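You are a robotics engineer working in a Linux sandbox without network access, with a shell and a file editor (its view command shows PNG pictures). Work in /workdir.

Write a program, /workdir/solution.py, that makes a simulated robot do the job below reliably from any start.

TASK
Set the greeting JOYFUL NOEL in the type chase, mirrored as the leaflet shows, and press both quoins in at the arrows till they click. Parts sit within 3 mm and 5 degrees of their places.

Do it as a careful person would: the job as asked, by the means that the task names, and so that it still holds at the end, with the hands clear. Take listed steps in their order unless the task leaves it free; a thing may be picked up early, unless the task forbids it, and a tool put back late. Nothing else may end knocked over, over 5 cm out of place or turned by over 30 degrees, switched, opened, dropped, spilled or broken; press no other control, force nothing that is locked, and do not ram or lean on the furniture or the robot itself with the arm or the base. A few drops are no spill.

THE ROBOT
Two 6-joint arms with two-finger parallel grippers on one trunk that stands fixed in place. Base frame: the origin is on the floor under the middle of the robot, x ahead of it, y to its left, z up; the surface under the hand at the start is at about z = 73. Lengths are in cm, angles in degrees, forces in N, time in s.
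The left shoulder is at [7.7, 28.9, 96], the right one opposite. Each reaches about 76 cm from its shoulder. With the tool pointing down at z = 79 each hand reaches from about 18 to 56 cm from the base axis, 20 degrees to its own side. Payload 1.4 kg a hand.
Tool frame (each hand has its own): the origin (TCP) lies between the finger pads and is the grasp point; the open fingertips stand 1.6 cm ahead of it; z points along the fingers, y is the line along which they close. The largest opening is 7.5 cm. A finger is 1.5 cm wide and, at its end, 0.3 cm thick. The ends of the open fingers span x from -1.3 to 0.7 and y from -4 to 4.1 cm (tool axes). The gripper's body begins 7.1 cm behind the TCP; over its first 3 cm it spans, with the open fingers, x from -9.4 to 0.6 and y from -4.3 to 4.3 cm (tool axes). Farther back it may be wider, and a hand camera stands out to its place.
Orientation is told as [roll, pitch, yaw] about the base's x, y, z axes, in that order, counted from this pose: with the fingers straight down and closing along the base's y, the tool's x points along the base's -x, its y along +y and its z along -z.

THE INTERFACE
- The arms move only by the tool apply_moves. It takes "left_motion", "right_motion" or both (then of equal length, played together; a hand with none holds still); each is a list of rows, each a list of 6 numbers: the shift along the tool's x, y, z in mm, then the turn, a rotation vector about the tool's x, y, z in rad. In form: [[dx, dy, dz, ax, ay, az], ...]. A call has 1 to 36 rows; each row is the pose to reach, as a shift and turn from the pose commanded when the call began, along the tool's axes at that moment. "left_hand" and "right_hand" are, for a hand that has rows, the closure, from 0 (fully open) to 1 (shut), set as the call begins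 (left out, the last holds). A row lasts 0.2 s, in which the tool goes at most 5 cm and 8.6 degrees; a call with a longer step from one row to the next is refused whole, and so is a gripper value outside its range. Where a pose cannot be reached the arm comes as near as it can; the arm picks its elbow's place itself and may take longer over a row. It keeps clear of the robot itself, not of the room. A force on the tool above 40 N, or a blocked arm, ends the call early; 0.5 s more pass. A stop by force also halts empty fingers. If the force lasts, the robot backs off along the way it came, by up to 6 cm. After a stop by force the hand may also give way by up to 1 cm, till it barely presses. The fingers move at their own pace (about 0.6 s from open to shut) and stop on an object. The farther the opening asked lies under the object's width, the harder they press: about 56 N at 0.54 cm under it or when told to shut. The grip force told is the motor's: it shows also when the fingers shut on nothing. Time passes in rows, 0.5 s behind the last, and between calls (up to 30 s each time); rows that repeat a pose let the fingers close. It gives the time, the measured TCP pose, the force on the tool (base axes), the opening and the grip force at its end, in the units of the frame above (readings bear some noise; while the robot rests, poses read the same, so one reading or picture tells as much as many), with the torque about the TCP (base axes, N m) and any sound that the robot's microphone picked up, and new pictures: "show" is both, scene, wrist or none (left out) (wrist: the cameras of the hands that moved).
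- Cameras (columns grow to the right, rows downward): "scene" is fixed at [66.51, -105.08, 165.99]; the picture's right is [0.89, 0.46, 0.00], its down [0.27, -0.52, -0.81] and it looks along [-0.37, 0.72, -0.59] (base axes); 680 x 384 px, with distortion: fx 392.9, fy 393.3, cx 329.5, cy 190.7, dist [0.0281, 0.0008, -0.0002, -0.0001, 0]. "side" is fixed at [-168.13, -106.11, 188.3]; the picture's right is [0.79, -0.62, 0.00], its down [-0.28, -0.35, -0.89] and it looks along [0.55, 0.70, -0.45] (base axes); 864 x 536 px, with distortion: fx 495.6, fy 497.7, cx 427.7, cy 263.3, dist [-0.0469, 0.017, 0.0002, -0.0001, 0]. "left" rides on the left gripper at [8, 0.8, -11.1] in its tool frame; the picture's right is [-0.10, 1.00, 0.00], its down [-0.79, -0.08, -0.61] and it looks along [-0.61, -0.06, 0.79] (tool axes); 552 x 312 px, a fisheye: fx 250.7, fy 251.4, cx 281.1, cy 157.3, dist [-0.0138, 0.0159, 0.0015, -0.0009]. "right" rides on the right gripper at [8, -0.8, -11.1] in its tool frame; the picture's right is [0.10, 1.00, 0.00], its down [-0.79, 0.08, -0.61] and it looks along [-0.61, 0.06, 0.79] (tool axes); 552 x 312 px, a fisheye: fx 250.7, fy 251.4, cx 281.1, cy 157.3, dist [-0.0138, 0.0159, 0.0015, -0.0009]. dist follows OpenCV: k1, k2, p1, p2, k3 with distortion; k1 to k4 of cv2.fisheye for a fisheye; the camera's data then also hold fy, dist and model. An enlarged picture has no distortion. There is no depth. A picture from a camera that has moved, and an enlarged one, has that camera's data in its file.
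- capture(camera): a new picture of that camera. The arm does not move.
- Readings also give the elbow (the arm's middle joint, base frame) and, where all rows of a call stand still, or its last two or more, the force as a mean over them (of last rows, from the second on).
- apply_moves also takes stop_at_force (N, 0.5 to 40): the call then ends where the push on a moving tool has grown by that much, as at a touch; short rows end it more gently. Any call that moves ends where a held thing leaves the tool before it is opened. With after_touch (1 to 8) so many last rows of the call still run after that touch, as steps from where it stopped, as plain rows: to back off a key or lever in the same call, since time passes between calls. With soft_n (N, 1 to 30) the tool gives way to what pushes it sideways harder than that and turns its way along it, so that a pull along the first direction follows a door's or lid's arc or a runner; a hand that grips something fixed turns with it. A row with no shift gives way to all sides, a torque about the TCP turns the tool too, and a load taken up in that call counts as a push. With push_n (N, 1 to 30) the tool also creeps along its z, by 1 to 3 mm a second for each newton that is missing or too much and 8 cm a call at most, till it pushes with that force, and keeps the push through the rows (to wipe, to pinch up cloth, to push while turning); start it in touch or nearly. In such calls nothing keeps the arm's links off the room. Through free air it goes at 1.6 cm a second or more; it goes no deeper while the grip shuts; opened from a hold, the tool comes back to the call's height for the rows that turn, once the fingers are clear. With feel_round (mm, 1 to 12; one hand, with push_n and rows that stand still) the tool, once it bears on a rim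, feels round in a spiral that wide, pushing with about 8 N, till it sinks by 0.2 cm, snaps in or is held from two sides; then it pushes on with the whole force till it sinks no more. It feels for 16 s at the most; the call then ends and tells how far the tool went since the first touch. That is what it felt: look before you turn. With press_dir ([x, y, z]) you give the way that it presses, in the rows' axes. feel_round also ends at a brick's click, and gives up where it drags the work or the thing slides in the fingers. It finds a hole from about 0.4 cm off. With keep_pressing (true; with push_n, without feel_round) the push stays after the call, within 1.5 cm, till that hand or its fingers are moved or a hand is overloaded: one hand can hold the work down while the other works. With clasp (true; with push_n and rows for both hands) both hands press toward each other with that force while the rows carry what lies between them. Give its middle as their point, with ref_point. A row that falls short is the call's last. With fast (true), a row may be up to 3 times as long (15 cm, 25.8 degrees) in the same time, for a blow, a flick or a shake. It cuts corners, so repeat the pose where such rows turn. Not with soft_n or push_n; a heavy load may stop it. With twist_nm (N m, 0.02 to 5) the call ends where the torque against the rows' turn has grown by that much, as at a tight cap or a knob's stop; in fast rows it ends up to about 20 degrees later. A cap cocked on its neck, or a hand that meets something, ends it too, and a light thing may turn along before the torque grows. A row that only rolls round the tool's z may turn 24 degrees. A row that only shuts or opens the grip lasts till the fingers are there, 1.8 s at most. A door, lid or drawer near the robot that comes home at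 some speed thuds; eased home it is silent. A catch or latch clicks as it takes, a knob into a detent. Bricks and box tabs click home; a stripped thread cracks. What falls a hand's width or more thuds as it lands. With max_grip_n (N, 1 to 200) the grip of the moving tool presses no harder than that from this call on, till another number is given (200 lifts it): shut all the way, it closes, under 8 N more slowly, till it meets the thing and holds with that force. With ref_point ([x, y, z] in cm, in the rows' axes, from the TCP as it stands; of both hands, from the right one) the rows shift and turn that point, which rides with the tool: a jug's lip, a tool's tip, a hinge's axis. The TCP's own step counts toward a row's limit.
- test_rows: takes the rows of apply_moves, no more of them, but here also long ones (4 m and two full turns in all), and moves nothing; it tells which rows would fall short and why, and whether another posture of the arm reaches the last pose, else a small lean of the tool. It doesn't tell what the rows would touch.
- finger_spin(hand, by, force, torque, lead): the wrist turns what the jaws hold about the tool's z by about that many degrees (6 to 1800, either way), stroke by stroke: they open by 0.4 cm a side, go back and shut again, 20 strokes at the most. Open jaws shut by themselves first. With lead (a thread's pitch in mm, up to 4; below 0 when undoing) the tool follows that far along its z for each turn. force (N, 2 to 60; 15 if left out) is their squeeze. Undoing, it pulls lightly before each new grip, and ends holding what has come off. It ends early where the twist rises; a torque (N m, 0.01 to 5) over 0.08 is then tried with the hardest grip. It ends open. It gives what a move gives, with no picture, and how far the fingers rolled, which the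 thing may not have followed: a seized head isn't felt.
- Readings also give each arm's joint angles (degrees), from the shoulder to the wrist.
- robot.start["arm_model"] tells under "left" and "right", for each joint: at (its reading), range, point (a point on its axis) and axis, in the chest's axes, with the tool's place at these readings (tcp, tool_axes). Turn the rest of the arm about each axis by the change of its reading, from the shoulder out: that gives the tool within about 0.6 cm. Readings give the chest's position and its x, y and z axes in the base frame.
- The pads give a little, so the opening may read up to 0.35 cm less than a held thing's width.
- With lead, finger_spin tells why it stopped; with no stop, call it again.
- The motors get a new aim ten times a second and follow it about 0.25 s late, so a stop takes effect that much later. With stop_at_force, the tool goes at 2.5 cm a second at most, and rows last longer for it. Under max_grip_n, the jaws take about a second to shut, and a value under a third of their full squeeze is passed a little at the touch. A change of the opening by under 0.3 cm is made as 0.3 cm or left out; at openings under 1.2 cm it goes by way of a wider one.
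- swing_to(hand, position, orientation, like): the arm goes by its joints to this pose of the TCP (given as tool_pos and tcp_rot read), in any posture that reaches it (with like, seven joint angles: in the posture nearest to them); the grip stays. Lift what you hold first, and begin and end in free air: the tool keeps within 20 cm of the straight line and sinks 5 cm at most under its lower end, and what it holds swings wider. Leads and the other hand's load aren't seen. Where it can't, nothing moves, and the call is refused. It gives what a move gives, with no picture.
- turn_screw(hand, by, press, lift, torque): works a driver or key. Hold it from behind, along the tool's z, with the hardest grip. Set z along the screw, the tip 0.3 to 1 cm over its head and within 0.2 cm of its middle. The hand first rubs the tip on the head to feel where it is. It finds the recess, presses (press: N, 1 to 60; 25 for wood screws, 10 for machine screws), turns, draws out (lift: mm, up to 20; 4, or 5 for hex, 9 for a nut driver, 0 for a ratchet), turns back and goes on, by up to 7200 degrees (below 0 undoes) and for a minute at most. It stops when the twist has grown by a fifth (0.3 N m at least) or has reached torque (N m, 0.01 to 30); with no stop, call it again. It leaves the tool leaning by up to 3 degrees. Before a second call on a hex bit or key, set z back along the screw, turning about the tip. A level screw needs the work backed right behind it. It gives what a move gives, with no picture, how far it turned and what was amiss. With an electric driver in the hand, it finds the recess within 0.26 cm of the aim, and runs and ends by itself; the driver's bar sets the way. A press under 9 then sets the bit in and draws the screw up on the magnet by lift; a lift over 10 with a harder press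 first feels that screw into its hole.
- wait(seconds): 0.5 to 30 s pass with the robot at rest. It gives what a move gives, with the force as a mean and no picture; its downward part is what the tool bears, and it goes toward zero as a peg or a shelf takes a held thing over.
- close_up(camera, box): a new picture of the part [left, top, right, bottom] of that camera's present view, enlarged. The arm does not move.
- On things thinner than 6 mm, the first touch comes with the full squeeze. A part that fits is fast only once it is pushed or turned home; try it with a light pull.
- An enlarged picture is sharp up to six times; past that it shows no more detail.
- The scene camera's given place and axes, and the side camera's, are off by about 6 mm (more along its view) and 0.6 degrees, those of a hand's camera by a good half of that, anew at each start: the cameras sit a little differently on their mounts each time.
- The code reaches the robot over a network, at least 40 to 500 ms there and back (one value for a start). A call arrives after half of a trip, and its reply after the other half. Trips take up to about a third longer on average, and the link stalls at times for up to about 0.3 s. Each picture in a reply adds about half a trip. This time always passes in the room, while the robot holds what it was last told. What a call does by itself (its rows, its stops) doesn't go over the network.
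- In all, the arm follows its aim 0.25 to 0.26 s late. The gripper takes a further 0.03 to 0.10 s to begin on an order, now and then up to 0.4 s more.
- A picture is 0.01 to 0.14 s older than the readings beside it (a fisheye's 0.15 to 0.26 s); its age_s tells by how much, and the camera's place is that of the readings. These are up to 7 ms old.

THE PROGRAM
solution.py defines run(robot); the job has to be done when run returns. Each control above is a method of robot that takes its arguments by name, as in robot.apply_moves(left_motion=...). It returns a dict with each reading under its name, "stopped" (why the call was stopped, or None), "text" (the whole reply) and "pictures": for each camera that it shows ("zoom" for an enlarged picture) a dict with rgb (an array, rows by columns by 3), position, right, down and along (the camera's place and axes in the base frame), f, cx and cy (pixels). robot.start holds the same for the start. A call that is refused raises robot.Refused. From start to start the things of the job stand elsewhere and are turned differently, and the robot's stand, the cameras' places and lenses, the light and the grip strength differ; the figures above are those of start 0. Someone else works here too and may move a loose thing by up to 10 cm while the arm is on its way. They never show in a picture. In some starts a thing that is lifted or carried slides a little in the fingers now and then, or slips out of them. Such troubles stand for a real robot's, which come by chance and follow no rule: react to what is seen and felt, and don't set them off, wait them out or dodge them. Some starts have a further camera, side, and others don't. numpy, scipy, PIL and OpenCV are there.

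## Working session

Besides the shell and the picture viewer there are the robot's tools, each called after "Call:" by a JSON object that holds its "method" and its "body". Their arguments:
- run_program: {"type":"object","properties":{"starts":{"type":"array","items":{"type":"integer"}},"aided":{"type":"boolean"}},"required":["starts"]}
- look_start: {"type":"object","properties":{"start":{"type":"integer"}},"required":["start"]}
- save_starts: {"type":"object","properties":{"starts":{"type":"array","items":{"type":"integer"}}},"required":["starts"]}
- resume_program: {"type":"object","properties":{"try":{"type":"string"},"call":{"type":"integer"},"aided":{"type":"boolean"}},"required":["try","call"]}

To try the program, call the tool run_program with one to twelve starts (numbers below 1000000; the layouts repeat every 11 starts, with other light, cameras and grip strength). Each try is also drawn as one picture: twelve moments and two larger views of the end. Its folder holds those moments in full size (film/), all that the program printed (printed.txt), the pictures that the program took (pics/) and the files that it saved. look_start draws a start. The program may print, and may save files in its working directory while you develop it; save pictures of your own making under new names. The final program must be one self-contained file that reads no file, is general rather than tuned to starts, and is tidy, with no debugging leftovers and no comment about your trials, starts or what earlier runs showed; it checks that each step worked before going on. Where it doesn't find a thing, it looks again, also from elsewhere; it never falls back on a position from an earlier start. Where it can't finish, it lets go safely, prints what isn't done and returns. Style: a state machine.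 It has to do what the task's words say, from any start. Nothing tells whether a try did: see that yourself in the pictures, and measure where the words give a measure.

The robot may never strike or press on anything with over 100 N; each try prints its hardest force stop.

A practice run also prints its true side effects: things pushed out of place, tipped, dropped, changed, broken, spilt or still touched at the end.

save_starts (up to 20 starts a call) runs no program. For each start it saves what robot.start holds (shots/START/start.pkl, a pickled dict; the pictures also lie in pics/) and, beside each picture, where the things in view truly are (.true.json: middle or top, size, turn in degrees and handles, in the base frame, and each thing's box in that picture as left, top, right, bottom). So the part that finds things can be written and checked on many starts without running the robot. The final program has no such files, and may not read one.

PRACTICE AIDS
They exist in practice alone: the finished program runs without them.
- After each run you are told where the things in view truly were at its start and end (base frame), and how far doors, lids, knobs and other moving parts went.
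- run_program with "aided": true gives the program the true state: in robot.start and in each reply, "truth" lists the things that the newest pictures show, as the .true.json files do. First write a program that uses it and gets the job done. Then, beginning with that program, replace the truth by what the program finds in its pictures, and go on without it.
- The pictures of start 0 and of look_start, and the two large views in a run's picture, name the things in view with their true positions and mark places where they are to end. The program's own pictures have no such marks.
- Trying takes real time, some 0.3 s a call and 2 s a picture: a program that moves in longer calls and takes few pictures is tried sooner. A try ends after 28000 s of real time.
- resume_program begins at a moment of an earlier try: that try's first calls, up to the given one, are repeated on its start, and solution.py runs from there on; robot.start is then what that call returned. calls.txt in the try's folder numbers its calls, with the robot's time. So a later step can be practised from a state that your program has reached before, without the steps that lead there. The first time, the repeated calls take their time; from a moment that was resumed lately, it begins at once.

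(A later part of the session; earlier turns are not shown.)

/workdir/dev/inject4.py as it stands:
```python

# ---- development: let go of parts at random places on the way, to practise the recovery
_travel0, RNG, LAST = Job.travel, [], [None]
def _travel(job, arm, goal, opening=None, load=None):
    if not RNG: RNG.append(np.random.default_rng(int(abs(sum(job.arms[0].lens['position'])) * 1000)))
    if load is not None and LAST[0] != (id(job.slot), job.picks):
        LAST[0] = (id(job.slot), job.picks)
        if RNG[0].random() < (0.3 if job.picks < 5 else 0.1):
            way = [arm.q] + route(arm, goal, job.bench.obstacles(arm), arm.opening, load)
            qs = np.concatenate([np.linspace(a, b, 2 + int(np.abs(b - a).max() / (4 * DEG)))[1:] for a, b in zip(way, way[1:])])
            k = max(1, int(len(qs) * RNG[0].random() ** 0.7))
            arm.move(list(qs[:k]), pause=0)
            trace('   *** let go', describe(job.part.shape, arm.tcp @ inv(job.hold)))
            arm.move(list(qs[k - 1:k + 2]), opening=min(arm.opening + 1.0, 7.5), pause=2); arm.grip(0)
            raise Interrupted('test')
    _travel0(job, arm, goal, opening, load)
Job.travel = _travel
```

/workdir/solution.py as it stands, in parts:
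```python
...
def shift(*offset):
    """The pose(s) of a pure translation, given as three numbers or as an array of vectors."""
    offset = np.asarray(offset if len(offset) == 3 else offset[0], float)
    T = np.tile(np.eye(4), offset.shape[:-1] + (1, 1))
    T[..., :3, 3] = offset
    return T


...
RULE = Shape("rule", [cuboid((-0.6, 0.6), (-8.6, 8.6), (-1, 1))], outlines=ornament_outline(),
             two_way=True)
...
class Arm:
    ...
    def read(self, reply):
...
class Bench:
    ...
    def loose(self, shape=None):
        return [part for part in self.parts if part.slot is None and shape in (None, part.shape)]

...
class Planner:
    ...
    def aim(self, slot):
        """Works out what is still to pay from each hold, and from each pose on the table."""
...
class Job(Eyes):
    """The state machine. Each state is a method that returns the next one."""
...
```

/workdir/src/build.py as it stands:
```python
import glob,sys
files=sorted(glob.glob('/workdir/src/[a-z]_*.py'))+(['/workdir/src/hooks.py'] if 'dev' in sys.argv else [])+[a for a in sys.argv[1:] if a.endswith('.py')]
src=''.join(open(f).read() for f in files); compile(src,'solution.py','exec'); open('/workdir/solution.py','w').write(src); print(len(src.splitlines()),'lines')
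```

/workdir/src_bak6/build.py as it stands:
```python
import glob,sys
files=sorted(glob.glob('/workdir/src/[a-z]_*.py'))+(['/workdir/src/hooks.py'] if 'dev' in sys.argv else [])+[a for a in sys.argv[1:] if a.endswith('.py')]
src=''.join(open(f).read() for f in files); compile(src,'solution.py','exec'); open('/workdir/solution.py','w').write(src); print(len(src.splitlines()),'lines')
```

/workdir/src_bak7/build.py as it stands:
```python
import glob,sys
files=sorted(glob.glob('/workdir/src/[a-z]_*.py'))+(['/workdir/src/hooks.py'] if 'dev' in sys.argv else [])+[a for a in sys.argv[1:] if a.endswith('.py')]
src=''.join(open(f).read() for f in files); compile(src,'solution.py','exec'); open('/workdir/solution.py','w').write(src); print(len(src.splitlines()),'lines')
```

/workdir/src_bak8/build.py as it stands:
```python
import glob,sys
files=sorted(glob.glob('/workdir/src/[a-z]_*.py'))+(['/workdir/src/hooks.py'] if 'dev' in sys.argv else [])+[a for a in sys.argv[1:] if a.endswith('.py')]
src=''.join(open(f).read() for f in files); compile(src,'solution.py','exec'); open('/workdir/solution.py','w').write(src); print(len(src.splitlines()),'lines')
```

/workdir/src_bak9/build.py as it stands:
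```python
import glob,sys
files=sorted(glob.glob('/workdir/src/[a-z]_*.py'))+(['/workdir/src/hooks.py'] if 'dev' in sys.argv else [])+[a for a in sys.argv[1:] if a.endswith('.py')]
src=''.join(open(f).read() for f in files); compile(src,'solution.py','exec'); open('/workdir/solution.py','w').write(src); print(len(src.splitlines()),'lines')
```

```bash
cd /workdir; grep -n -E " 67[0-9]\.[0-9] s" runs/038_start242009/calls.txt; echo; grep -n -E " (89[6-9]|90[0-5])\.[0-9] s" runs/038_start286000/calls.txt; sed -n 172,181p runs/038_start242009/trace.txt | cut -c1-180; cat src/c_vision.py | sed -n 330,536p
```

```text
358:358 670.3 s apply_moves
359:359 671.9 s apply_moves
360:360 673.3 s apply_moves
361:361 674.5 s apply_moves
362:362 678.9 s apply_moves

449:449 897.3 s apply_moves
450:450 898.9 s apply_moves
451:451 900.2 s apply_moves
452:452 901.7 s apply_moves
PRESS t627 #66 
   SOUND ['heard: snap']
CHECK t642 #66 
ACCEPT t642 #66 
TAKE t642 #66 rule(7.77,20.15,1.09|-22 t1) left 3.4 (7.7,20.0,1.3 y44 p41 r-1) open 4.6 SKEW
   track #67 rule s0.80 v0.97 [ 0.65  2.12  0.29 -0.18 -2.34  0.19]
   grip 0.00 -> 1.10 55.5
CARRY t665 #67 
   *** let go rule(2.02,7.66,7.60|-135 t18)
   grip 0.00 -> 0.00 42.7
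    ranked.sort(key=lambda entry: -entry[0])
    return [(shape, pose @ turn(Z, spin))
            for score, shape, poses in ranked[:3] if score > max(0.3, ranked[0][0] - 0.15)
            for pose in poses for spin in np.arange(0, 360, 72 if shape.name == "star" else 360) * DEG]


def rule_guesses(view, blob):
    points = view.point_at(blob, 2.0)[:, :2]
    points -= points.mean(0)
    way = np.linalg.eigh(points.T @ points)[1][:, 1]
    if np.ptp(points @ way) < 6:
        return []
    yaws = np.arctan2(-way[X], way[Y]) + np.array([-1.5, 0, 1.5]) * DEG
    yaw, slope, roll = grid(yaws, np.array([0, -5, 5]) * DEG, np.array([0, -25, 25, -90, 90]) * DEG).T
    choice = turn(Z, yaw) @ turn(X, slope) @ turn(Y, roll)
    poses = np.concatenate([seated(view, RULE, choice, RULE.ink_middle + (0, y, 0), blob.mean(0))
                            for y in np.arange(-6, 6.1, 0.25)])
    poses = poses[faces(view, poses)]
    return [(RULE, pose) for pose in shortlist(poses, ink_scores(view, RULE, poses, 1), 2)
            ] if len(poses) else []


def quoin_guesses(view, blob):
    """Poses in which the quoin's outline would reach as far to every side as the patch does."""
    angles = np.arange(0, 360, 15) * DEG
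    ways = np.array([np.cos(angles), np.sin(angles)])
    poses = seated(view, QUOIN, QUOIN_ATTITUDES, np.zeros(3), blob.mean(0))
    misfit = (view.pixels(carry(poses, QUOIN.corners)) @ ways).max(1) - (blob @ ways).max(0)
    offset = misfit @ ways.T * 2 / len(angles)
    scores = -6 * np.abs(misfit - offset @ ways).mean(1) / np.sqrt(len(blob))
    middles = view.point_at(view.pixels(poses[:, :3, 3]) - offset, poses[:, Z, 3])
    poses = frame(poses[:, :3, :3], middles)
    return [(QUOIN, pose) for pose in shortlist(poses, scores, 7) if scores.max() > -0.6]


def patches(view, mask):
    """The mask's patches that lie on the bench, near enough to be made out."""
    _, labels, stats, middles = cv2.connectedComponentsWithStats(np.uint8(mask))
    for label in np.flatnonzero(stats[1:, cv2.CC_STAT_AREA] > 8) + 1:
        point = view.point_at(middles[label], 2.0)
        scale = view.focal / np.linalg.norm(point - view.eye[:3, 3])
        area = stats[label, cv2.CC_STAT_AREA] / scale ** 2
        on_bench = (np.abs(point - TABLE.middle) < TABLE.half)[:2].all()
        if on_bench and scale > 8 and area < 60 and view.shows(point[None], [Body(LEAFLET, LEAFLET_POSE)])[0]:
            pixels = np.argwhere(labels == label)[:, ::-1].astype(float)
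            rim = cv2.convexHull(np.float32(pixels))[:, 0]
            rim = view.point_at(rim + 3 * unit(rim - middles[label]), 2.0)
            yield Patch(point, pixels, area, view.shows(rim).all())


def dotted_lines(specks):
    """The pixels of each group of specks, as the rule's diamonds look where its line is too faint."""
    groups = fclusterdata([speck.point for speck in specks], 4.8, "distance") if len(specks) > 2 else []
    return [np.concatenate([speck.pixels for speck, own in zip(specks, groups) if own == group])
            for group, count in Counter(groups).items() if count > 2]


def credit(fit):
    """A fit's score, where a level part is believed sooner than a leaning one."""
    return fit.score * (1 if lean_of(fit.pose) < 6 * DEG else 0.93)


def best_fit(view, guesses, bodies=()):
    """The best of the guesses' fits; a middling one is tried again tilted to every side."""
    fits = [fit_part(view, shape, pose, bodies, doubt=LEVEL_DOUBT if lean_of(pose) < DEG else LOOSE_DOUBT)
            for shape, pose in guesses]
    leaders = {fit.shape: fit for fit in sorted(fits, key=credit)}
    for fit in leaders.values():
        fits.append(fit_part(view, fit.shape, fit.pose, bodies, 0.25))
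    if 0.12 < max(fit.score for fit in fits) < 0.8:
        for fit in leaders.values():
            pivot = shift(fit.shape.ink_middle if fit.shape.printed else np.zeros(3))
            tilts = [turn(axis, angle * DEG) for axis in (X, Y) for angle in (-24, -12, 12, 24)]
            fits += [fit_part(view, fit.shape, fit.pose @ pivot @ tilt @ inv(pivot), bodies, 0.3)
                     for tilt in tilts[4 * (fit.shape is RULE):]]
    return max(fits, key=credit)


def find_parts(view, wanted=lambda point: True):
    """The best fit for every patch of ink or brass that lies at a wanted place."""
    ink, brass = [[patch for patch in patches(view, mask) if wanted(patch.point)]
                  for mask in (view.ink > INK_LEVEL, view.brass > BRASS_LEVEL)]
    choices = [rule_guesses(view, patch.pixels) or patch.whole and letter_guesses(view, patch.pixels)
               for patch in ink if patch.area > 0.5 and len(patch.pixels) > 60]
    choices += [rule_guesses(view, line) for line in dotted_lines([patch for patch in ink if patch.area < 1.3])]
    choices += [quoin_guesses(view, patch.pixels) for patch in brass if patch.area > 2.5 and patch.whole]
    fits = [best_fit(view, guesses) for guesses in choices if guesses]
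    return [fit for fit in fits if fit.score > GOOD_FIT and exposure(view, fit.shape, fit.pose, ()) > 0]


def find_blank(view, shape, middle, bodies):
    """The best fit near the middle, by the edges of bare wood alone, of a part that lies on the
    ground or on the bodies."""
    light = np.log(view.colour + 10)
    down, right = np.gradient(light, axis=(0, 1))
    tensor = cv2.GaussianBlur(np.stack([right ** 2, 2 * right * down, down ** 2], -1).mean(2), (0, 0), 2.0)
    tensor *= cv2.dilate(np.uint8(light[..., 0] - light[..., 2] > WOOD_LEVEL), np.ones((11, 11)))[..., None]
    places = grid(*[np.arange(-9, 9.1, 0.5)] * 2, (0,)) + middle
    places[:, Z] = ground_height(places)
    for height in (CHASE_TOP, CHASE_FLOOR + 2 * shape.half[Z] + RELIEF):
        places[gaps(places + UP, bodies) < 0.9, Z] = height
    places = places[view.shows(places + UP)]
    yaws = turn(Z, np.arange(0, np.pi, 0.33 / shape.half[Y]))
    ranked = []
    for pose in np.concatenate([yaws @ rest for rest in (FACE_DOWN, ON_SIDES[0], ON_ENDS[0])]):
        pose = shift(0, 0, -lowest_point(shape, pose)) @ pose
        marks = edge_marks(view, shape, shift(middle) @ pose, (), 7)
        if len(places) and len(marks.points) > 8:
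            u, v = marks.normals.T
            around = sample(tensor, view.pixels(carry(pose, marks.points) + places[:, None]))
            across, along = ((around * np.c_[a * a, a * b, b * b]).sum(-1) for a, b in ((u, v), (-v, u)))
            scores = ((across - along) / (across + along + 0.01 ** 2)).mean(1)
            ranked.append((scores.max(), shift(places[scores.argmax()]) @ pose))
    ranked.sort(key=lambda entry: -entry[0])
    fits = [fit_part(view, shape, pose, bodies) for _, pose in ranked[:16]]
    return max((fit for fit in fits if fit.in_view > 0.6), key=credit, default=None)


def fit_views(views, shape, pose, bodies):
    """Fits a part to several views at once; the score is the mean over those that show it."""
    for reach in (0.8, 0.5, 0.3):
        fits = [fit_part(view, shape, pose, bodies, reach) for view in views]
        weights = [fit.score * fit.information for fit in fits]
        pull = sum(weight @ to_step(inv(pose) @ fit.pose) for weight, fit in zip(weights, fits))
        pose = pose @ from_step(np.linalg.solve(sum(weights) + 100 * np.eye(6), pull))
    fits = [fit_part(view, shape, pose, bodies, 0.25, (0.1,) * 3 + (0.002,) * 3) for view in views]
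    shown = np.array([fit.in_view for fit in fits]) + 1e-6
    return Fit(shape, pose, np.average([fit.score for fit in fits], weights=shown), sum(weights), shown.max())


def fit_chase(view, guess, bodies=(), radii=(9, 6, 4, 3)):
    return fit_pose(view, CHASE, guess, radii, bodies, doubt=(3, 3, 3, 0.2, 0.2, 0.2))


def catch_chase(view, guess, bodies=(), spread=6 * DEG):
    """Fits the chase in a view whose camera may be turned by the spread from where it is thought."""
    marks = edge_marks(view, CHASE_BLOCK, guess, bodies, spacing=10)
    if marks.outline.sum() < 20:
        return Fit(CHASE, guess, 0.0, np.zeros((6, 6)), 0.0)
    points, normals = carry(guess, marks.points[marks.outline]), marks.normals[marks.outline]
    angles = np.linspace(-spread, spread, 19)
    turns = view.eye @ frame(Rotation.from_rotvec(grid(angles, angles, angles[::3])).as_matrix())
    turns = turns @ inv(view.eye)
    pixels = view.pixels(carry(turns, points))
    light = cv2.GaussianBlur(np.log(view.grey + 8), (0, 0), 2)
    step = sample(light, pixels + 7 * normals) - sample(light, pixels - 7 * normals)
    guess = turns[np.clip(step, -0.3, 0.8).sum(1).argmax()] @ guess
    rough = fit_pose(view, CHASE_BLOCK, guess, (18, 12, 8, 5), bodies, (1, 1, 1, 0.05, 0.05, 0.05), True)
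    return max((fit_chase(view, pose, bodies) for pose in (rough.pose, guess)), key=lambda f: f.score)


def arrows_show(view, chase):
    middles = carry(chase, np.c_[np.mean(ARROWS, axis=1), [CHASE_TOP] * 2])
    beside = carry(chase, np.c_[np.mean(ARROWS, axis=1) * (0.5, 1), [CHASE_TOP] * 2])
    blue = view.colour[..., 2] + 4
    warmth = np.log((view.colour[..., 0] + 4) / blue)
    return (sample(warmth, view.pixels(middles)) - sample(warmth, view.pixels(beside))).max() > 0.4


def search_chase(view):
    """Looks for a dark frame of the chase's size anywhere on the bench; None if there is none."""
    cell, light = 0.5, np.log(view.grey + 8)
    xs, ys = np.arange(-40, 30, cell), np.arange(-50, 50, cell)
    plane = np.stack(np.meshgrid(xs, ys, [CHASE_TOP / 2], indexing="ij"), -1)[:, :, 0]
    shown = view.shows(plane.reshape(-1, 3)).reshape(plane.shape[:2])
    if not shown.any():
        return None
    plan = sample(light, view.pixels(plane))
    plan = np.float32(np.clip(plan - np.median(plan[shown]), -0.8, 0.1) + 0.35) * shown
    inner, outer = [cv2.boxFilter(plan, -1, tuple(np.int32(2 * half[::-1] / cell) | 1), normalize=False)
                    for half in (CHASE_HALF, CHASE_HALF + 2.5)]
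    likeness, fits = outer - 2 * inner, []
    for _ in range(3):
        i, j = np.unravel_index(likeness.argmax(), likeness.shape)
        likeness[np.hypot(*np.moveaxis(plane[..., :2] - (xs[i], ys[j]), -1, 0)) < 5] = -np.inf
        fits += [catch_chase(view, shift(xs[i], ys[j], 0) @ turn(Z, yaw * DEG)) for yaw in (0, -10, 10)]
    best = max(fits, key=lambda fit: fit.score * min(fit.in_view, 0.5))
    return best if best.score > 0.55 and arrows_show(view, best.pose) else None


def fingertip(view, tip, root):
    """The pixel at which the dark finger that runs from root to about tip ends."""
    (u, v), root = tip.astype(int), tuple(root.clip(0, view.size - 1).astype(int)[::-1])
    behind = np.quantile(view.grey[max(v - 90, 0):max(v - 55, 1), max(u - 50, 0):u + 50], 0.1)
    labels = cv2.connectedComponents(np.uint8(view.grey < (behind + view.grey[root]) / 2))[1]
    finger = np.argwhere(labels == labels[root])[:, ::-1]
    top = finger[np.abs(finger[:, 0] - u) < 80, 1].min(initial=v + 90)
    end = finger[(np.abs(finger[:, 0] - u) < 80) & (finger[:, 1] <= top + 3), 0]
    return (end.mean() if len(end) else 0.0), top - 0.5


def locate_camera(view, opening):
    """The camera's true pose on the hand, from a view whose eye is in the TCP's frame; None
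    where the fingertips don't show clearly."""
    tips = np.array([(FINGER_BACK, side * (opening / 2 + 0.18), TIP[Z]) for side in (1, -1)])
    roots = tips + [(0, 0.3, -3.5), (0, -0.3, -3.5)] - (0.6, 0, 0)
    found = [fingertip(view, *pixels) for pixels in zip(view.pixels(tips), view.pixels(roots))]
    doubt, step = np.r_[[0.5] * 3, [0.4 * DEG] * 3], np.zeros(6)

    def misses(step):
        return (view.pixels(carry(view.eye @ inv(view.eye @ from_step(step)), tips)) - found).ravel()

    for _ in range(3):
        J = np.array([(misses(step + 1e-4 * e) - misses(step)) / 1e-4 for e in np.eye(6)]).T
        step -= np.linalg.solve(J.T @ J + stiffness_of(doubt), J.T @ misses(step) + step / doubt ** 2)
    plausible = np.abs(misses(step)).max() < 2 and np.abs(step / doubt).max() < 3.5
    return view.eye @ from_step(step) if plausible else None
```

```bash
cd /workdir; cat > /tmp/r.py <<'E'
RESUME=('038_start242009',67,7,'after_drop',9)
def _after_drop(job):
    job.slot = job.undone[0]; job.planner.aim(job.slot); job.clicks = 0
    job.part = job.bench.loose(RULE)[0]; job.part.pose = shift(1.78, 6.28, 10.5); job.picks = 2
    return job.lost
Job.after_drop = _after_drop
E
python src/build.py dev /tmp/r.py dev/shim.py; python -c "import ast;ast.parse(open('solution.py').read())"
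```

```text
2207 lines
```

Call:
{"method": "resume_program", "body": {"try": "038_start242009", "call": 361}}

```text
start 242009: the program ran to its end; ended at 1390 s after 335 calls; force stops 0; side effects: none; picture: runs/039_start242009/film.png
truly, at the start (base frame, cm): letter j type block middle [45.1, 20.0, 75.1], turned 8.0 degrees; letter o type block middle [68.1, -28.0, 75.1], turned 15.0 degrees; letter y type block middle [55.4, 26.5, 75.1], turned -164.0 degrees; letter f type block middle [54.3, -26.5, 75.1], turned 151.0 degrees; letter u type block middle [66.3, 2.5, 75.1], turned -115.0 degrees; letter l type block middle [40.4, 29.4, 75.1], turned 10.0 degrees; star type block middle [42.6, -36.9, 74.3], turned -151.0 degrees; letter n type block middle [53.6, 15.4, 75.1], turned 30.0 degrees; letter o type block middle [39.0, -25.4, 74.9], turned -71.0 degrees; letter e type block middle [40.3, 7.5, 75.1], turned -166.0 degrees; letter l type block middle [44.0, 1.6, 75.1], turned 67.0 degrees; star type block middle [39.1, 20.5, 74.9], turned -149.0 degrees; ornament rule middle [62.4, 18.2, 75.1], turned 68.0 degrees; brass quoin middle [65.1, -11.2, 74.7], turned -25.0 degrees; brass quoin middle [67.8, -19.0, 74.7], turned 176.0 degrees; type chase middle [54.7, -2.0, 74.7], turned -90.0 degrees
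truly, at the end (base frame, cm): letter j type block middle [58.4, -7.5, 75.6], turned -90.0 degrees; letter o type block middle [51.0, -2.3, 75.6], turned 90.0 degrees; letter y type block middle [58.4, -2.4, 75.6], turned -90.0 degrees; letter f type block middle [58.4, 0.2, 75.6], turned -90.0 degrees; letter u type block middle [58.3, 2.8, 75.6], turned -90.0 degrees; letter l type block middle [58.4, 5.4, 75.6], turned -90.0 degrees; star type block middle [51.1, -7.5, 75.6], turned -90.0 degrees; letter n type block middle [51.0, -4.9, 75.6], turned 90.0 degrees; letter o type block middle [58.3, -4.9, 75.6], turned -90.0 degrees; letter e type block middle [51.1, 0.2, 75.6], turned -90.0 degrees; letter l type block middle [51.1, 2.8, 75.6], turned -90.0 degrees; star type block middle [51.1, 5.4, 75.6], turned -90.0 degrees; ornament rule middle [54.8, -1.9, 75.6], turned 90.0 degrees; brass quoin middle [58.3, -9.8, 75.7], turned 90.0 degrees; brass quoin middle [51.0, -9.8, 75.7], turned -90.0 degrees
The forme is set and locked.
```

```bash
cd /workdir; cut -c1-190 runs/039_start242009/trace.txt | head -70
```

```text
BEGIN t676 #0 
_AFTER_DROP t678 #0 
LOST t678 #0 rule(1.78,6.28,10.50|-0 t0) 0.64
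SEARCH t678 #0 ['rule']
INSPECT t727 #5 rule(4.58,12.49,0.50|77 t90) 0.30
   learn #6 l s0.75 v0.71 [ 0.18 -0.7  -0.39  0.03  0.2  -0.03] -> [ 0.08 -0.62 -0.39  0.01  0.18 -0.04]
   track #6 rule s0.83 v0.95 [ 0.21  2.24  4.48 -3.26  3.01 -1.68]
TAKE t759 #6 rule(4.61,12.71,0.95|75 t86) left 8.1 (4.8,12.5,0.8 y-15 p48 r-4) open 3.5
   track #7 rule s0.86 v0.67 [-6.92 -3.5  -7.48  4.87 -3.9   1.65]
TAKE t770 #7 rule(3.91,12.36,0.20|77 t92) left 9.3 (8.7,11.1,0.2 y-1 p41 r2) open 5.7 SKEW
   track #8 rule s0.74 v0.60 [ -5.1    1.34   0.34 -10.72  -1.29  -0.97]
   grip 0.00 -> 0.00 39.3
   grip 5.70 -> 5.70 0.1
INSPECT t793 #8 rule(3.40,12.49,0.63|76 t80) 0.30
   learn #9 l s0.68 v0.30 [-0.38 -1.37 -1.07  0.4  -0.03 -0.18] -> [-0.27 -0.41 -0.34  0.17  0.07 -0.18]
   track #9 rule s0.62 v1.00 [-1.12  6.61  6.19  6.34  1.96  1.19]
TAKE t800 #9 rule(3.29,13.16,1.25|77 t94) left 8.1 (3.7,13.2,0.8 y-13 p35 r-4) open 3.5
   track #10 rule s0.87 v0.88 [12.49  3.22 -3.14  1.55 -0.43  0.56]
   grip 0.00 -> 2.20 54.3
CARRY t820 #10 
   held #11 rule s-5.5 [-1.    0.58  4.93  0.25 -2.97 -0.02]
PUT_DOWN t826 #11 rule(-21.50,-4.00,7.70|-120 t90) (-21.8,-4.2,7.4 y60 p-55 r0) cost 5.1
   slide [-0.21 -2.72 13.94 -1.73  0.9   0.06] part z 8.73
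   grip 3.80 -> 3.80 0.1
INSPECT t834 #11 rule(-21.57,-4.28,8.82|-34 t90) 0.60
   learn #12 l s0.77 v0.55 [-3.8   1.47  1.78 -0.51  0.65 -0.3 ] -> [-3.63  1.5   2.16 -0.47  0.58 -0.32]
   track #12 rule s0.86 v1.00 [ -0.92  -0.32 -10.88  -0.07   0.94  -2.26]
TAKE t843 #12 rule(-21.66,-4.31,7.73|-87 t91) right 3.0 (-21.5,-4.4,5.5 y-44 p-36 r-1) open 4.6 SKEW
   track #13 rule s0.61 v1.00 [ 0.61 -0.02  1.93 -0.67 -0.15 -0.06]
   grip 0.00 -> 1.09 55.2
CARRY t865 #13 
   held #14 rule s6.3 [ 1.61 -0.03  2.63 -0.93  0.4  -0.1 ]
PUT_DOWN t872 #14 rule(-26.00,28.00,0.10|165 t0) (-25.4,30.2,0.5 y74 p55 r-0) cost 2.7
   slide [ 1.01 -0.19  3.23  0.31 -0.08 -0.04] part z 0.02
   grip 2.70 -> 2.68 0.0
INSPECT t882 #14 rule(-25.89,27.99,0.10|165 t0) 0.60
TAKE t896 #15 rule(-25.89,27.92,0.16|165 t0) right 2.1 (-25.9,27.7,0.4 y75 p45 r-0) open 3.4
   track #16 rule s0.89 v0.88 [ 0.05  0.07  0.36 -0.29  0.25 -0.09]
   grip 0.00 -> 1.09 55.6
CARRY t918 #16 
   held #17 rule s6.2 [-0.49  0.1   1.73 -0.44  0.29 -0.44]
   learn #18 r s0.88 v0.37 [-0.2   2.41 -0.23 -0.29  0.18  0.22] -> [-0.1   0.91 -0.3   0.08  0.2   0.16]
INSERT t925 #18 rule(0.00,0.00,2.05|180 t0) (0.0,-0.3,2.3 y89 p45 r0) cost 0.5
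   way 5 (0.0,-0.8,3.9 y89 p42 r-0)
   settle 3 [ 0.09  0.08 -0.22 -0.14  0.04 -0.12] droop [ 0.03  0.16 -0.8   0.12 -0.09  0.01]
   slide [ 1.4  -0.47  1.92 -0.35 -0.06 -0.23] part z 1.73
   grip 1.70 -> 1.69 0.3
CHECK t936 #18 
   learn #19 r s0.76 v0.47 [-0.03  0.84  0.33 -0.14 -0.42  0.12] -> [ 0.05  0.61  0.19 -0.15 -0.36  0.05]
   track #19 rule s0.99 v0.80 [ 0.2   1.28  0.68 -0.14 -1.17  0.18]
   CHECK rule [ 0.    1.28  0.93 -0.14 -1.17] lean 1.2
ACCEPT t941 #19 
TAKE t941 #19 star(-15.59,22.66,0.97|-155 t26) left 1.6 (-15.3,22.3,0.9 y-60 p28 r23) open 4.8
   track #20 star s0.96 v1.00 [ 1.5  -1.28 -2.33 -0.08 -0.04 -0.51]
   grip 0.00 -> 2.50 55.1
CARRY t966 #20 
   held #21 star s10.5 [ 0.32  0.03 -1.07 -0.59  1.36  0.44]
   learn #22 l s0.83 v0.34 [-0.96 -0.59  0.36 -0.15 -0.43 -0.43] -> [-0.77 -0.5   0.53 -0.16 -0.38 -0.43]
INSERT t972 #22 star(-3.66,6.52,1.55|-90 t0) (-3.3,6.5,1.2 y0 p16 r-1) cost 0.0
   way 5 (-2.9,6.5,3.1 y0 p27 r-1)
   settle 1 [-0.47 -0.05 -1.05 -0.04  0.14 -0.06] droop [0. 0. 0. 0. 0. 0.]
   slide [ 2.34 -1.22  5.57 -0.09 -0.72 -0.01] part z 1.61
   grip 3.70 -> 3.70 0.0
NUDGE t982 #22 
CHECK t989 #22 
   learn #23 l s0.77 v0.38 [ 1.02  0.82 -0.13 -0.2  -0.42 -0.2 ] -> [ 1.    0.73 -0.21 -0.2  -0.43 -0.2 ]
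   track #23 star s0.87 v0.87 [ 0.16  0.87  0.82  0.46 -0.12  0.07]
   CHECK star [ 0.    0.85  1.02  0.46 -0.12] lean 0.5
ACCEPT t992 #23 
TAKE t992 #23 L(-10.70,3.57,1.08|67 t1) left 2.4 (-11.3,3.8,0.7 y-23 p4 r0) open 4.8
```

```bash
cd /workdir; cat > /tmp/r.py <<'E'
RESUME=('038_start286000',92,7,'after_drop',1)
def _after_drop(job):
    job.slot = job.undone[0]; job.planner.aim(job.slot); job.clicks = 0
    job.part = job.bench.loose(RULE)[0]; job.part.pose = shift(3.0, 6.49, 9.16); job.picks = 2
    return job.lost
Job.after_drop = _after_drop
E
python src/build.py dev /tmp/r.py dev/shim.py; cp -r src src_bak10
```

```text
2207 lines
```

Call:
{"method": "resume_program", "body": {"try": "038_start286000", "call": 452}}

```text
start 286000: the program ran to its end; ended at 1215 s after 112 calls; force stops 0; side effects: none; picture: runs/040_start286000/film.png
truly, at the start (base frame, cm): letter j type block middle [55.9, 11.5, 75.1], turned 15.0 degrees; letter o type block middle [66.3, -7.5, 75.1], turned -19.0 degrees; letter y type block middle [44.9, 13.9, 75.1], turned -12.0 degrees; letter f type block middle [39.0, -23.2, 74.9], turned -116.0 degrees; letter u type block middle [52.2, -22.5, 75.1], turned -54.0 degrees; letter l type block middle [65.5, 16.6, 75.1], turned 4.0 degrees; star type block middle [64.1, -22.3, 75.1], turned -122.0 degrees; letter n type block middle [38.8, 8.2, 74.8], turned 98.0 degrees; letter o type block middle [65.5, 1.5, 75.1], turned 7.0 degrees; letter e type block middle [43.9, 0.2, 75.1], turned 120.0 degrees; letter l type block middle [44.6, -30.1, 75.1], turned 0.0 degrees; star type block middle [42.3, -5.4, 75.1], turned -138.0 degrees; ornament rule middle [56.7, 24.5, 75.1], turned -22.0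 degrees; brass quoin middle [58.1, -27.9, 74.7], turned 53.0 degrees; brass quoin middle [65.3, -34.1, 74.7], turned -22.0 degrees; type chase middle [54.7, -7.0, 74.7], turned -90.0 degrees
truly, at the end (base frame, cm): letter j type block middle [58.4, -12.6, 75.6], turned -90.0 degrees; letter o type block middle [58.4, -10.0, 75.6], turned -90.0 degrees; letter y type block middle [58.4, -7.4, 75.6], turned -90.0 degrees; letter f type block middle [58.4, -4.8, 75.6], turned -90.0 degrees; letter u type block middle [58.4, -2.2, 75.6], turned -90.0 degrees; letter l type block middle [65.5, 16.6, 75.1], turned 4.0 degrees; star type block middle [64.1, -22.3, 75.1], turned -122.0 degrees; letter n type block middle [38.7, 8.2, 74.8], turned 97.0 degrees; letter o type block middle [65.6, 1.5, 75.1], turned 10.0 degrees; letter e type block middle [43.9, 0.2, 75.1], turned 120.0 degrees; letter l type block middle [58.5, 0.4, 75.6], turned -90.0 degrees; star type block middle [42.3, -5.4, 75.1], turned -138.0 degrees; ornament rule middle [54.7, -6.9, 75.6], turned -90.0 degrees; brass quoin middle [58.3, -14.9, 75.7], turned -91.0 degrees; brass quoin middle [65.3, -34.1, 74.7], turned -22.0 degrees
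The forme is set and locked.
```

```bash
cd /workdir; cut -c1-190 runs/040_start286000/trace.txt | head -70
```

```text
BEGIN t903 #0 
_AFTER_DROP t904 #0 
LOST t904 #0 rule(3.00,6.49,9.16|-0 t0) 0.66
SEARCH t904 #0 ['rule']
INSPECT t957 #5 rule(7.30,12.40,2.06|20 t52) 0.30
   learn #6 l s0.68 v0.36 [ 0.9   1.01 -0.82  0.64 -0.38 -0.09] -> [ 0.5   0.53 -1.    0.71 -0.4  -0.07]
TAKE t993 #6 rule(7.77,11.65,2.24|29 t66) left 4.0 (5.5,16.4,3.7 y-9 p24 r-62) open 4.6 SKEW
   track #7 rule s0.39 v1.00 [-12.54  18.64   1.09   2.47  -2.58   0.9 ]
INSPECT t1005 #7 rule(7.77,11.65,2.24|29 t66) 0.38
   learn #8 l s0.61 v0.33 [-0.28  0.09 -0.81  0.72 -0.16 -0.21] -> [-0.16  0.13 -0.72  0.71 -0.14 -0.18]
TAKE t1014 #8 rule(7.30,12.14,1.76|23 t68) left 7.5 (6.6,14.4,1.6 y-68 p19 r22) open 4.5
   track #9 rule s0.69 v1.00 [ 3.17  1.19 -5.43 -7.04  3.23 -2.18]
   grip 0.00 -> 2.21 56.1
CARRY t1030 #9 
   held #10 rule s-12.3 [-5.55 -0.87  0.5   0.24  1.17  0.99]
PUT_DOWN t1039 #10 rule(-26.00,28.00,7.70|-90 t90) (-26.1,28.0,10.0 y90 p-70 r0) cost 5.0
   slide [-0.81 -0.48  0.76 -0.05  0.03 -0.05] part z 7.38
   grip 3.80 -> 3.79 0.1
INSPECT t1047 #10 rule(-26.08,27.95,7.70|-45 t90) 0.60
   track #11 rule s0.30 v1.00 [ 15.6   11.45 -11.95   0.23   2.59   3.42]
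LOST t1056 #11 rule(-26.08,27.95,7.70|-45 t90) 0.13
SEARCH t1056 #11 ['O', 'rule']
INSPECT t1099 #17 rule(-30.64,21.01,-0.27|151 t88) 0.30
TAKE t1129 #18 rule(-30.97,21.33,-0.18|151 t89) left 7.3 (-30.8,21.3,-0.2 y61 p-35 r-1) open 5.7
   track #19 rule s0.89 v0.86 [-0.45 -0.27  3.07  0.44  0.87  0.06]
   grip 0.00 -> 2.22 56.1
CARRY t1150 #19 
   held #20 rule s9.2 [ 0.76 -0.21 -0.17 -0.18  0.99  0.17]
PUT_DOWN t1157 #20 rule(-21.50,-12.00,7.70|60 t90) (-21.7,-12.1,7.7 y-120 p56 r-0) cost 4.9
   slide [ 1.37 -0.99  6.42 -0.45  0.07  0.08] part z 7.95
   grip 3.80 -> 3.82 0.3
TAKE t1165 #20 rule(-21.39,-12.13,7.70|167 t90) right 1.8 (-21.4,-12.1,7.7 y-30 p70 r-0) open 3.4
   track #21 rule s1.00 v0.79 [-1.35 -6.98  1.89 -0.14 -0.02 -0.11]
   grip 0.00 -> 1.10 56.4
CARRY t1187 #21 
   held #22 rule s13.9 [ 2.11  0.24 -0.56 -0.4   1.36 -0.39]
   learn #23 r s0.67 v0.37 [ 0.12  0.22 -0.25  0.12  0.19 -0.2 ] -> [ 0.02  0.31 -0.15  0.1   0.13 -0.14]
INSERT t1195 #23 rule(0.00,0.00,2.05|-0 t0) (-0.0,-0.2,1.9 y-90 p-19 r-1) cost 0.5
   way 5 (-0.0,-0.6,3.5 y-90 p-15 r-0)
   settle 2 [-0.79 -0.52 -0.84 -0.03  0.08 -0.02] droop [-0.    0.12 -0.47  0.29 -0.01 -0.  ]
   slide [ 1.24 -0.22  4.85  0.06 -0.17  0.  ] part z 2.04
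   grip 1.70 -> 1.70 0.0
CHECK t1205 #23 
   learn #24 r s0.92 v0.51 [ 0.69  0.61  0.01  0.05 -0.23 -0.18] -> [ 0.52  0.49  0.02  0.02 -0.19 -0.17]
   track #24 rule s0.97 v0.80 [ 0.14  1.07  0.65 -0.02 -2.34 -0.22]
   CHECK rule [ 0.    1.07  0.77 -0.02 -2.34] lean 2.3
ACCEPT t1210 #24 
FINISH t1210 #24 
END real 315 s, 24 pictures, 59 moves
```

```bash
cd /workdir; python src/build.py dev dev/inject4.py; python -c "import ast;ast.parse(open('solution.py').read())"; timeout 500 python dev/p2.py "range(2)" 2>&1 | tail -8 | cut -c1-200
```

```text
2192 lines
0 18 picks []
1 17 picks []
```

Call:
{"method": "run_program", "body": {"starts": [275007,308001,319002,330004,341006,352008], "aided": true}}

```text
start 275007: the program ran to its end; ended at 1295 s after 558 calls; force stops 0; side effects: none; picture: runs/041_start275007/film.png
truly, at the start (base frame, cm): letter j type block middle [44.9, 41.6, 74.7], turned 38.0 degrees; letter o type block middle [41.5, -25.2, 74.7], turned -130.0 degrees; letter y type block middle [36.8, 20.3, 74.3], turned 153.0 degrees; letter f type block middle [39.8, 6.2, 75.1], turned 71.0 degrees; letter u type block middle [58.3, -25.9, 74.5], turned 75.0 degrees; letter l type block middle [56.2, 27.2, 75.1], turned -35.0 degrees; star type block middle [65.4, -25.1, 74.8], turned -30.0 degrees; letter n type block middle [54.0, 21.4, 75.1], turned 104.0 degrees; letter o type block middle [65.6, 4.7, 75.1], turned 61.0 degrees; letter e type block middle [46.2, 28.4, 75.1], turned 154.0 degrees; letter l type block middle [42.9, -17.0, 75.1], turned -162.0 degrees; star type block middle [53.3, 39.0, 75.1], turned 83.0 degrees; ornament rule middle [65.0, 38.1, 75.1], turned 125.0 degrees; brass quoin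 middle [61.8, -8.6, 74.7], turned 125.0 degrees; brass quoin middle [68.6, -19.0, 74.7], turned -17.0 degrees; type chase middle [54.7, 8.0, 74.7], turned -90.0 degrees
truly, at the end (base frame, cm): letter j type block middle [58.5, 0.3, 76.3], turned 54.0 degrees; letter o type block middle [41.5, -25.2, 74.7], turned -130.0 degrees; letter y type block middle [58.4, 7.6, 75.6], turned -90.0 degrees; letter f type block middle [58.4, 10.2, 75.6], turned -90.0 degrees; letter u type block middle [58.4, 12.8, 75.6], turned -90.0 degrees; letter l type block middle [33.3, -3.9, 74.2], turned 45.0 degrees; star type block middle [65.4, -25.1, 74.8], turned -29.0 degrees; letter n type block middle [54.0, 21.4, 75.1], turned 104.0 degrees; letter o type block middle [58.4, 5.0, 75.6], turned 90.0 degrees; letter e type block middle [46.2, 28.4, 75.1], turned 154.0 degrees; letter l type block middle [58.5, 15.4, 75.6], turned -90.0 degrees; star type block middle [53.3, 39.0, 75.1], turned 83.0 degrees; ornament rule middle [65.0, 38.1, 75.1], turned 125.0 degrees; brass quoin middle [61.9, -8.6, 74.7], turned 125.0 degrees; brass quoin middle [68.6, -19.0, 74.7], turned -17.0 degrees
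Not done: J (far row), quoin (far row), rule (middle row), star (near row), L (near row), E (near row), O (near row), N (near row), star (near row), quoin (near row)

start 308001: the program ran to its end; ended at 1493 s after 671 calls; force stops 0; side effects: none; picture: runs/041_start308001/film.png
truly, at the start (base frame, cm): letter j type block middle [39.0, 3.8, 74.9], turned -52.0 degrees; letter o type block middle [45.1, -10.5, 75.1], turned -178.0 degrees; letter y type block middle [46.9, 21.1, 75.1], turned -87.0 degrees; letter f type block middle [54.6, -22.7, 75.1], turned -29.0 degrees; letter u type block middle [46.1, -21.9, 75.1], turned 65.0 degrees; letter l type block middle [42.0, 12.5, 75.1], turned -62.0 degrees; star type block middle [38.4, -28.4, 74.6], turned 0.0 degrees; letter n type block middle [42.1, -2.4, 75.1], turned -118.0 degrees; letter o type block middle [62.2, -35.7, 74.7], turned 28.0 degrees; letter e type block middle [43.6, 31.2, 74.7], turned 163.0 degrees; letter l type block middle [63.2, -22.0, 75.1], turned -108.0 degrees; star type block middle [69.8, 24.2, 75.1], turned -110.0 degrees; ornament rule middle [57.8, 27.2, 75.1], turned -64.0 degrees; brass quoin middle [66.6, -9.9, 74.7], turned -162.0 degrees; brass quoin middle [66.4, -27.9, 74.7], turned 109.0 degrees; type chase middle [54.7, -2.0, 74.7], turned -90.0 degrees
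truly, at the end (base frame, cm): letter j type block middle [58.4, -7.5, 75.6], turned -90.0 degrees; letter o type block middle [51.1, -2.3, 75.6], turned -90.0 degrees; letter y type block middle [58.4, -2.3, 75.6], turned -90.0 degrees; letter f type block middle [58.4, 0.3, 75.6], turned -90.0 degrees; letter u type block middle [58.4, 2.8, 75.6], turned -90.0 degrees; letter l type block middle [58.4, 5.4, 75.6], turned -90.0 degrees; star type block middle [51.1, -7.5, 75.6], turned -90.0 degrees; letter n type block middle [51.1, -4.9, 75.6], turned -90.0 degrees; letter o type block middle [58.4, -4.9, 75.6], turned 90.0 degrees; letter e type block middle [51.1, 0.3, 75.6], turned -90.0 degrees; letter l type block middle [51.0, 2.8, 75.6], turned -90.0 degrees; star type block middle [51.1, 5.4, 75.6], turned -90.0 degrees; ornament rule middle [54.8, -1.9, 75.6], turned -90.0 degrees; brass quoin middle [58.4, -9.8, 75.7], turned -89.0 degrees; brass quoin middle [51.1, -9.8, 75.7], turned -90.0 degrees
The forme is set and locked.

start 319002: the program ran to its end; ended at 1592 s after 839 calls; force stops 0; side effects: none; picture: runs/041_start319002/film.png
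truly, at the start (base frame, cm): letter j type block middle [39.2, 12.8, 75.0], turned 122.0 degrees; letter o type block middle [47.7, -27.2, 75.1], turned -140.0 degrees; letter y type block middle [41.5, 6.2, 75.1], turned 162.0 degrees; letter f type block middle [55.4, -32.9, 75.1], turned 160.0 degrees; letter u type block middle [49.2, -15.7, 75.1], turned 124.0 degrees; letter l type block middle [65.6, 22.9, 75.1], turned 167.0 degrees; star type block middle [38.6, -13.8, 74.8], turned -119.0 degrees; letter n type block middle [39.8, 27.4, 75.1], turned 48.0 degrees; letter o type block middle [66.5, -26.1, 75.1], turned -100.0 degrees; letter e type block middle [52.4, 11.7, 75.1], turned 115.0 degrees; letter l type block middle [36.9, -1.5, 74.3], turned 179.0 degrees; star type block middle [46.7, 21.3, 75.1], turned -96.0 degrees; ornament rule middle [65.3, 9.8, 75.1], turned -90.0 degrees; brass quoin middle [64.1, -16.5, 74.7], turned -90.0 degrees; brass quoin middle [64.1, -31.9, 74.7], turned 118.0 degrees
truly, at the end (base frame, cm): letter j type block middle [58.4, -7.5, 75.6], turned -90.0 degrees; letter o type block middle [51.0, -2.4, 75.6], turned 90.0 degrees; letter y type block middle [58.4, -2.4, 75.6], turned -90.0 degrees; letter f type block middle [58.4, 0.2, 75.6], turned -90.0 degrees; letter u type block middle [58.4, 2.8, 75.6], turned -90.0 degrees; letter l type block middle [51.1, 2.8, 75.6], turned -90.0 degrees; star type block middle [51.1, 5.4, 75.6], turned -90.0 degrees; letter n type block middle [51.0, -4.9, 75.6], turned 90.0 degrees; letter o type block middle [58.4, -4.9, 75.6], turned -90.0 degrees; letter e type block middle [51.1, 0.2, 75.6], turned -90.0 degrees; letter l type block middle [58.4, 5.4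, 75.6], turned -90.0 degrees; star type block middle [51.1, -7.5, 75.6], turned -90.0 degrees; ornament rule middle [54.7, -2.0, 75.6], turned -90.0 degrees; brass quoin middle [58.3, -9.8, 75.7], turned -90.0 degrees; brass quoin middle [51.0, -9.8, 75.7], turned -90.0 degrees
The forme is set and locked.

start 330004: the program ran to its end; ended at 489 s after 235 calls; force stops 0; side effects: none; picture: runs/041_start330004/film.png
truly, at the start (base frame, cm): letter j type block middle [51.0, 32.7, 74.3], turned 95.0 degrees; letter o type block middle [41.3, -14.1, 75.1], turned 90.0 degrees; letter y type block middle [43.0, 15.4, 75.1], turned 73.0 degrees; letter f type block middle [66.0, -21.4, 75.1], turned -157.0 degrees; letter u type block middle [38.9, -25.2, 74.9], turned -125.0 degrees; letter l type block middle [65.7, -4.8, 75.1], turned -144.0 degrees; star type block middle [55.4, -15.2, 75.1], turned -96.0 degrees; letter n type block middle [49.1, 23.1, 75.1], turned -56.0 degrees; letter o type block middle [43.1, -31.4, 75.1], turned 127.0 degrees; letter e type block middle [55.2, 13.0, 75.1], turned 23.0 degrees; letter l type block middle [39.9, -2.1, 75.1], turned -21.0 degrees; star type block middle [43.9, 4.4, 75.1], turned -40.0 degrees; ornament rule middle [60.7, 20.5, 75.1], turned -90.0 degrees; brass quoin middle [57.8, -23.0, 74.7], turned 148.0 degrees; brass quoin middle [58.1, -33.6, 74.7], turned -74.0 degrees; type chase middle [54.7, -2.0, 74.7], turned -90.0 degrees
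truly, at the end (base frame, cm): letter j type block middle [51.0, 32.7, 74.3], turned 95.0 degrees; letter o type block middle [41.3, -14.1, 75.1], turned 90.0 degrees; letter y type block middle [43.0, 15.4, 75.1], turned 73.0 degrees; letter f type block middle [59.1, -0.9, 76.4], turned -180.0 degrees; letter u type block middle [58.4, 2.8, 75.6], turned -90.0 degrees; letter l type block middle [65.7, -4.8, 75.1], turned -144.0 degrees; star type block middle [55.4, -15.2, 75.1], turned -96.0 degrees; letter n type block middle [49.1, 23.1, 75.1], turned -56.0 degrees; letter o type block middle [43.1, -31.4, 75.1], turned 126.0 degrees; letter e type block middle [55.2, 13.0, 75.1], turned 23.0 degrees; letter l type block middle [58.4, 5.4, 75.6], turned -90.0 degrees; star type block middle [43.9, 4.4, 75.1], turned -40.0 degrees; ornament rule middle [60.7, 20.5, 75.1], turned -90.0 degrees; brass quoin middle [57.8, -23.0, 74.7], turned 148.0 degrees; brass quoin middle [58.1, -33.6, 74.7], turned -74.0 degrees
Not done: F (far row), Y (far row), O (far row), J (far row), quoin (far row), rule (middle row), star (near row), L (near row), E (near row), O (near row), N (near row), star (near row), quoin (near row)

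start 341006: the program ran to its end; ended at 2043 s after 992 calls; force stops 0; side effects: none; picture: runs/041_start341006/film.png
truly, at the start (base frame, cm): letter j type block middle [65.8, 32.1, 75.1], turned 34.0 degrees; letter o type block middle [42.0, -7.3, 75.1], turned -60.0 degrees; letter y type block middle [65.9, 0.4, 75.1], turned 53.0 degrees; letter f type block middle [36.9, 2.5, 74.3], turned -11.0 degrees; letter u type block middle [43.0, 9.3, 75.1], turned -83.0 degrees; letter l type block middle [55.2, 26.3, 75.1], turned -117.0 degrees; star type block middle [46.2, -26.9, 75.1], turned -114.0 degrees; letter n type block middle [65.3, 6.2, 75.1], turned -92.0 degrees; letter o type block middle [56.6, -30.2, 74.7], turned 152.0 degrees; letter e type block middle [36.4, 29.7, 74.3], turned -18.0 degrees; letter l type block middle [38.6, -12.6, 74.7], turned 93.0 degrees; star type block middle [64.8, 23.6, 75.1], turned 80.0 degrees; ornament rule middle [50.4, 34.9, 75.1], turned 6.0 degrees; brass quoin middle [66.9, -18.4, 74.7], turned 139.0 degrees; brass quoin middle [64.2, -25.4, 74.7], turned -145.0 degrees; type chase middle [54.7, 3.0, 74.7], turned -90.0 degrees
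truly, at the end (base frame, cm): letter j type block middle [58.4, -2.5, 75.6], turned -90.0 degrees; letter o type block middle [51.1, 2.7, 75.6], turned -90.0 degrees; letter y type block middle [58.4, 2.7, 75.6], turned -90.0 degrees; letter f type block middle [58.4, 5.2, 75.6], turned -90.0 degrees; letter u type block middle [58.4, 7.8, 75.6], turned -90.0 degrees; letter l type block middle [58.3, 10.4, 75.6], turned -90.0 degrees; star type block middle [51.1, 10.4, 75.6], turned -90.0 degrees; letter n type block middle [51.1, 0.1, 75.6], turned -90.0 degrees; letter o type block middle [58.4, 0.1, 75.6], turned 90.0 degrees; letter e type block middle [51.1, 5.2, 75.6], turned -90.0 degrees; letter l type block middle [51.1, 7.8, 75.6], turned -90.0 degrees; star type block middle [51.1, -2.5, 75.6], turned -90.0 degrees; ornament rule middle [54.7, 3.0, 75.6], turned -90.0 degrees; brass quoin middle [51.1, -4.8, 75.7], turned 90.0 degrees; brass quoin middle [58.4, -4.8, 75.7], turned -89.0 degrees
The forme is set and locked.

start 352008: the program ran to its end; ended at 1757 s after 802 calls; force stops 0; side effects: none; picture: runs/041_start352008/film.png
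truly, at the start (base frame, cm): letter j type block middle [43.2, 29.1, 75.1], turned 150.0 degrees; letter o type block middle [39.0, -22.3, 74.9], turned -81.0 degrees; letter y type block middle [40.7, 34.6, 75.1], turned -95.0 degrees; letter f type block middle [67.9, -21.3, 75.1], turned -22.0 degrees; letter u type block middle [39.1, -14.8, 74.9], turned 70.0 degrees; letter l type block middle [49.0, 33.8, 75.1], turned 102.0 degrees; star type block middle [51.3, -25.0, 74.8], turned 28.0 degrees; letter n type block middle [45.1, 39.8, 75.1], turned -93.0 degrees; letter o type block middle [41.6, -1.2, 75.1], turned -104.0 degrees; letter e type block middle [38.6, 5.0, 74.7], turned 84.0 degrees; letter l type block middle [60.1, -24.7, 74.9], turned 130.0 degrees; star type block middle [66.0, 27.8, 75.1], turned 92.0 degrees; ornament rule middle [64.2, 36.1, 75.1], turned -18.0 degrees; brass quoin middle [66.2, -4.0, 74.7], turned 48.0 degrees; brass quoin middle [62.2, -13.8, 74.7], turned -64.0 degrees
truly, at the end (base frame, cm): letter j type block middle [58.4, 2.5, 75.6], turned -90.0 degrees; letter o type block middle [51.1, 7.6, 75.6], turned -90.0 degrees; letter y type block middle [58.3, 7.6, 75.6], turned -90.0 degrees; letter f type block middle [58.3, 10.2, 75.6], turned -90.0 degrees; letter u type block middle [58.4, 12.8, 75.6], turned -90.0 degrees; letter l type block middle [58.4, 15.4, 75.6], turned -90.0 degrees; star type block middle [40.4, 5.4, 75.1], turned -111.0 degrees; letter n type block middle [51.1, 5.1, 75.6], turned -90.0 degrees; letter o type block middle [58.3, 5.1, 75.6], turned -90.0 degrees; letter e type block middle [51.0, 10.2, 75.6], turned -90.0 degrees; letter l type block middle [51.1, 12.8, 75.6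], turned -90.0 degrees; star type block middle [51.1, 15.4, 75.6], turned -90.0 degrees; ornament rule middle [54.7, 8.0, 75.6], turned -90.0 degrees; brass quoin middle [58.4, 0.2, 75.7], turned -90.0 degrees; brass quoin middle [62.2, -13.8, 74.7], turned -64.0 degrees
Not done: star (near row), quoin (near row)
```

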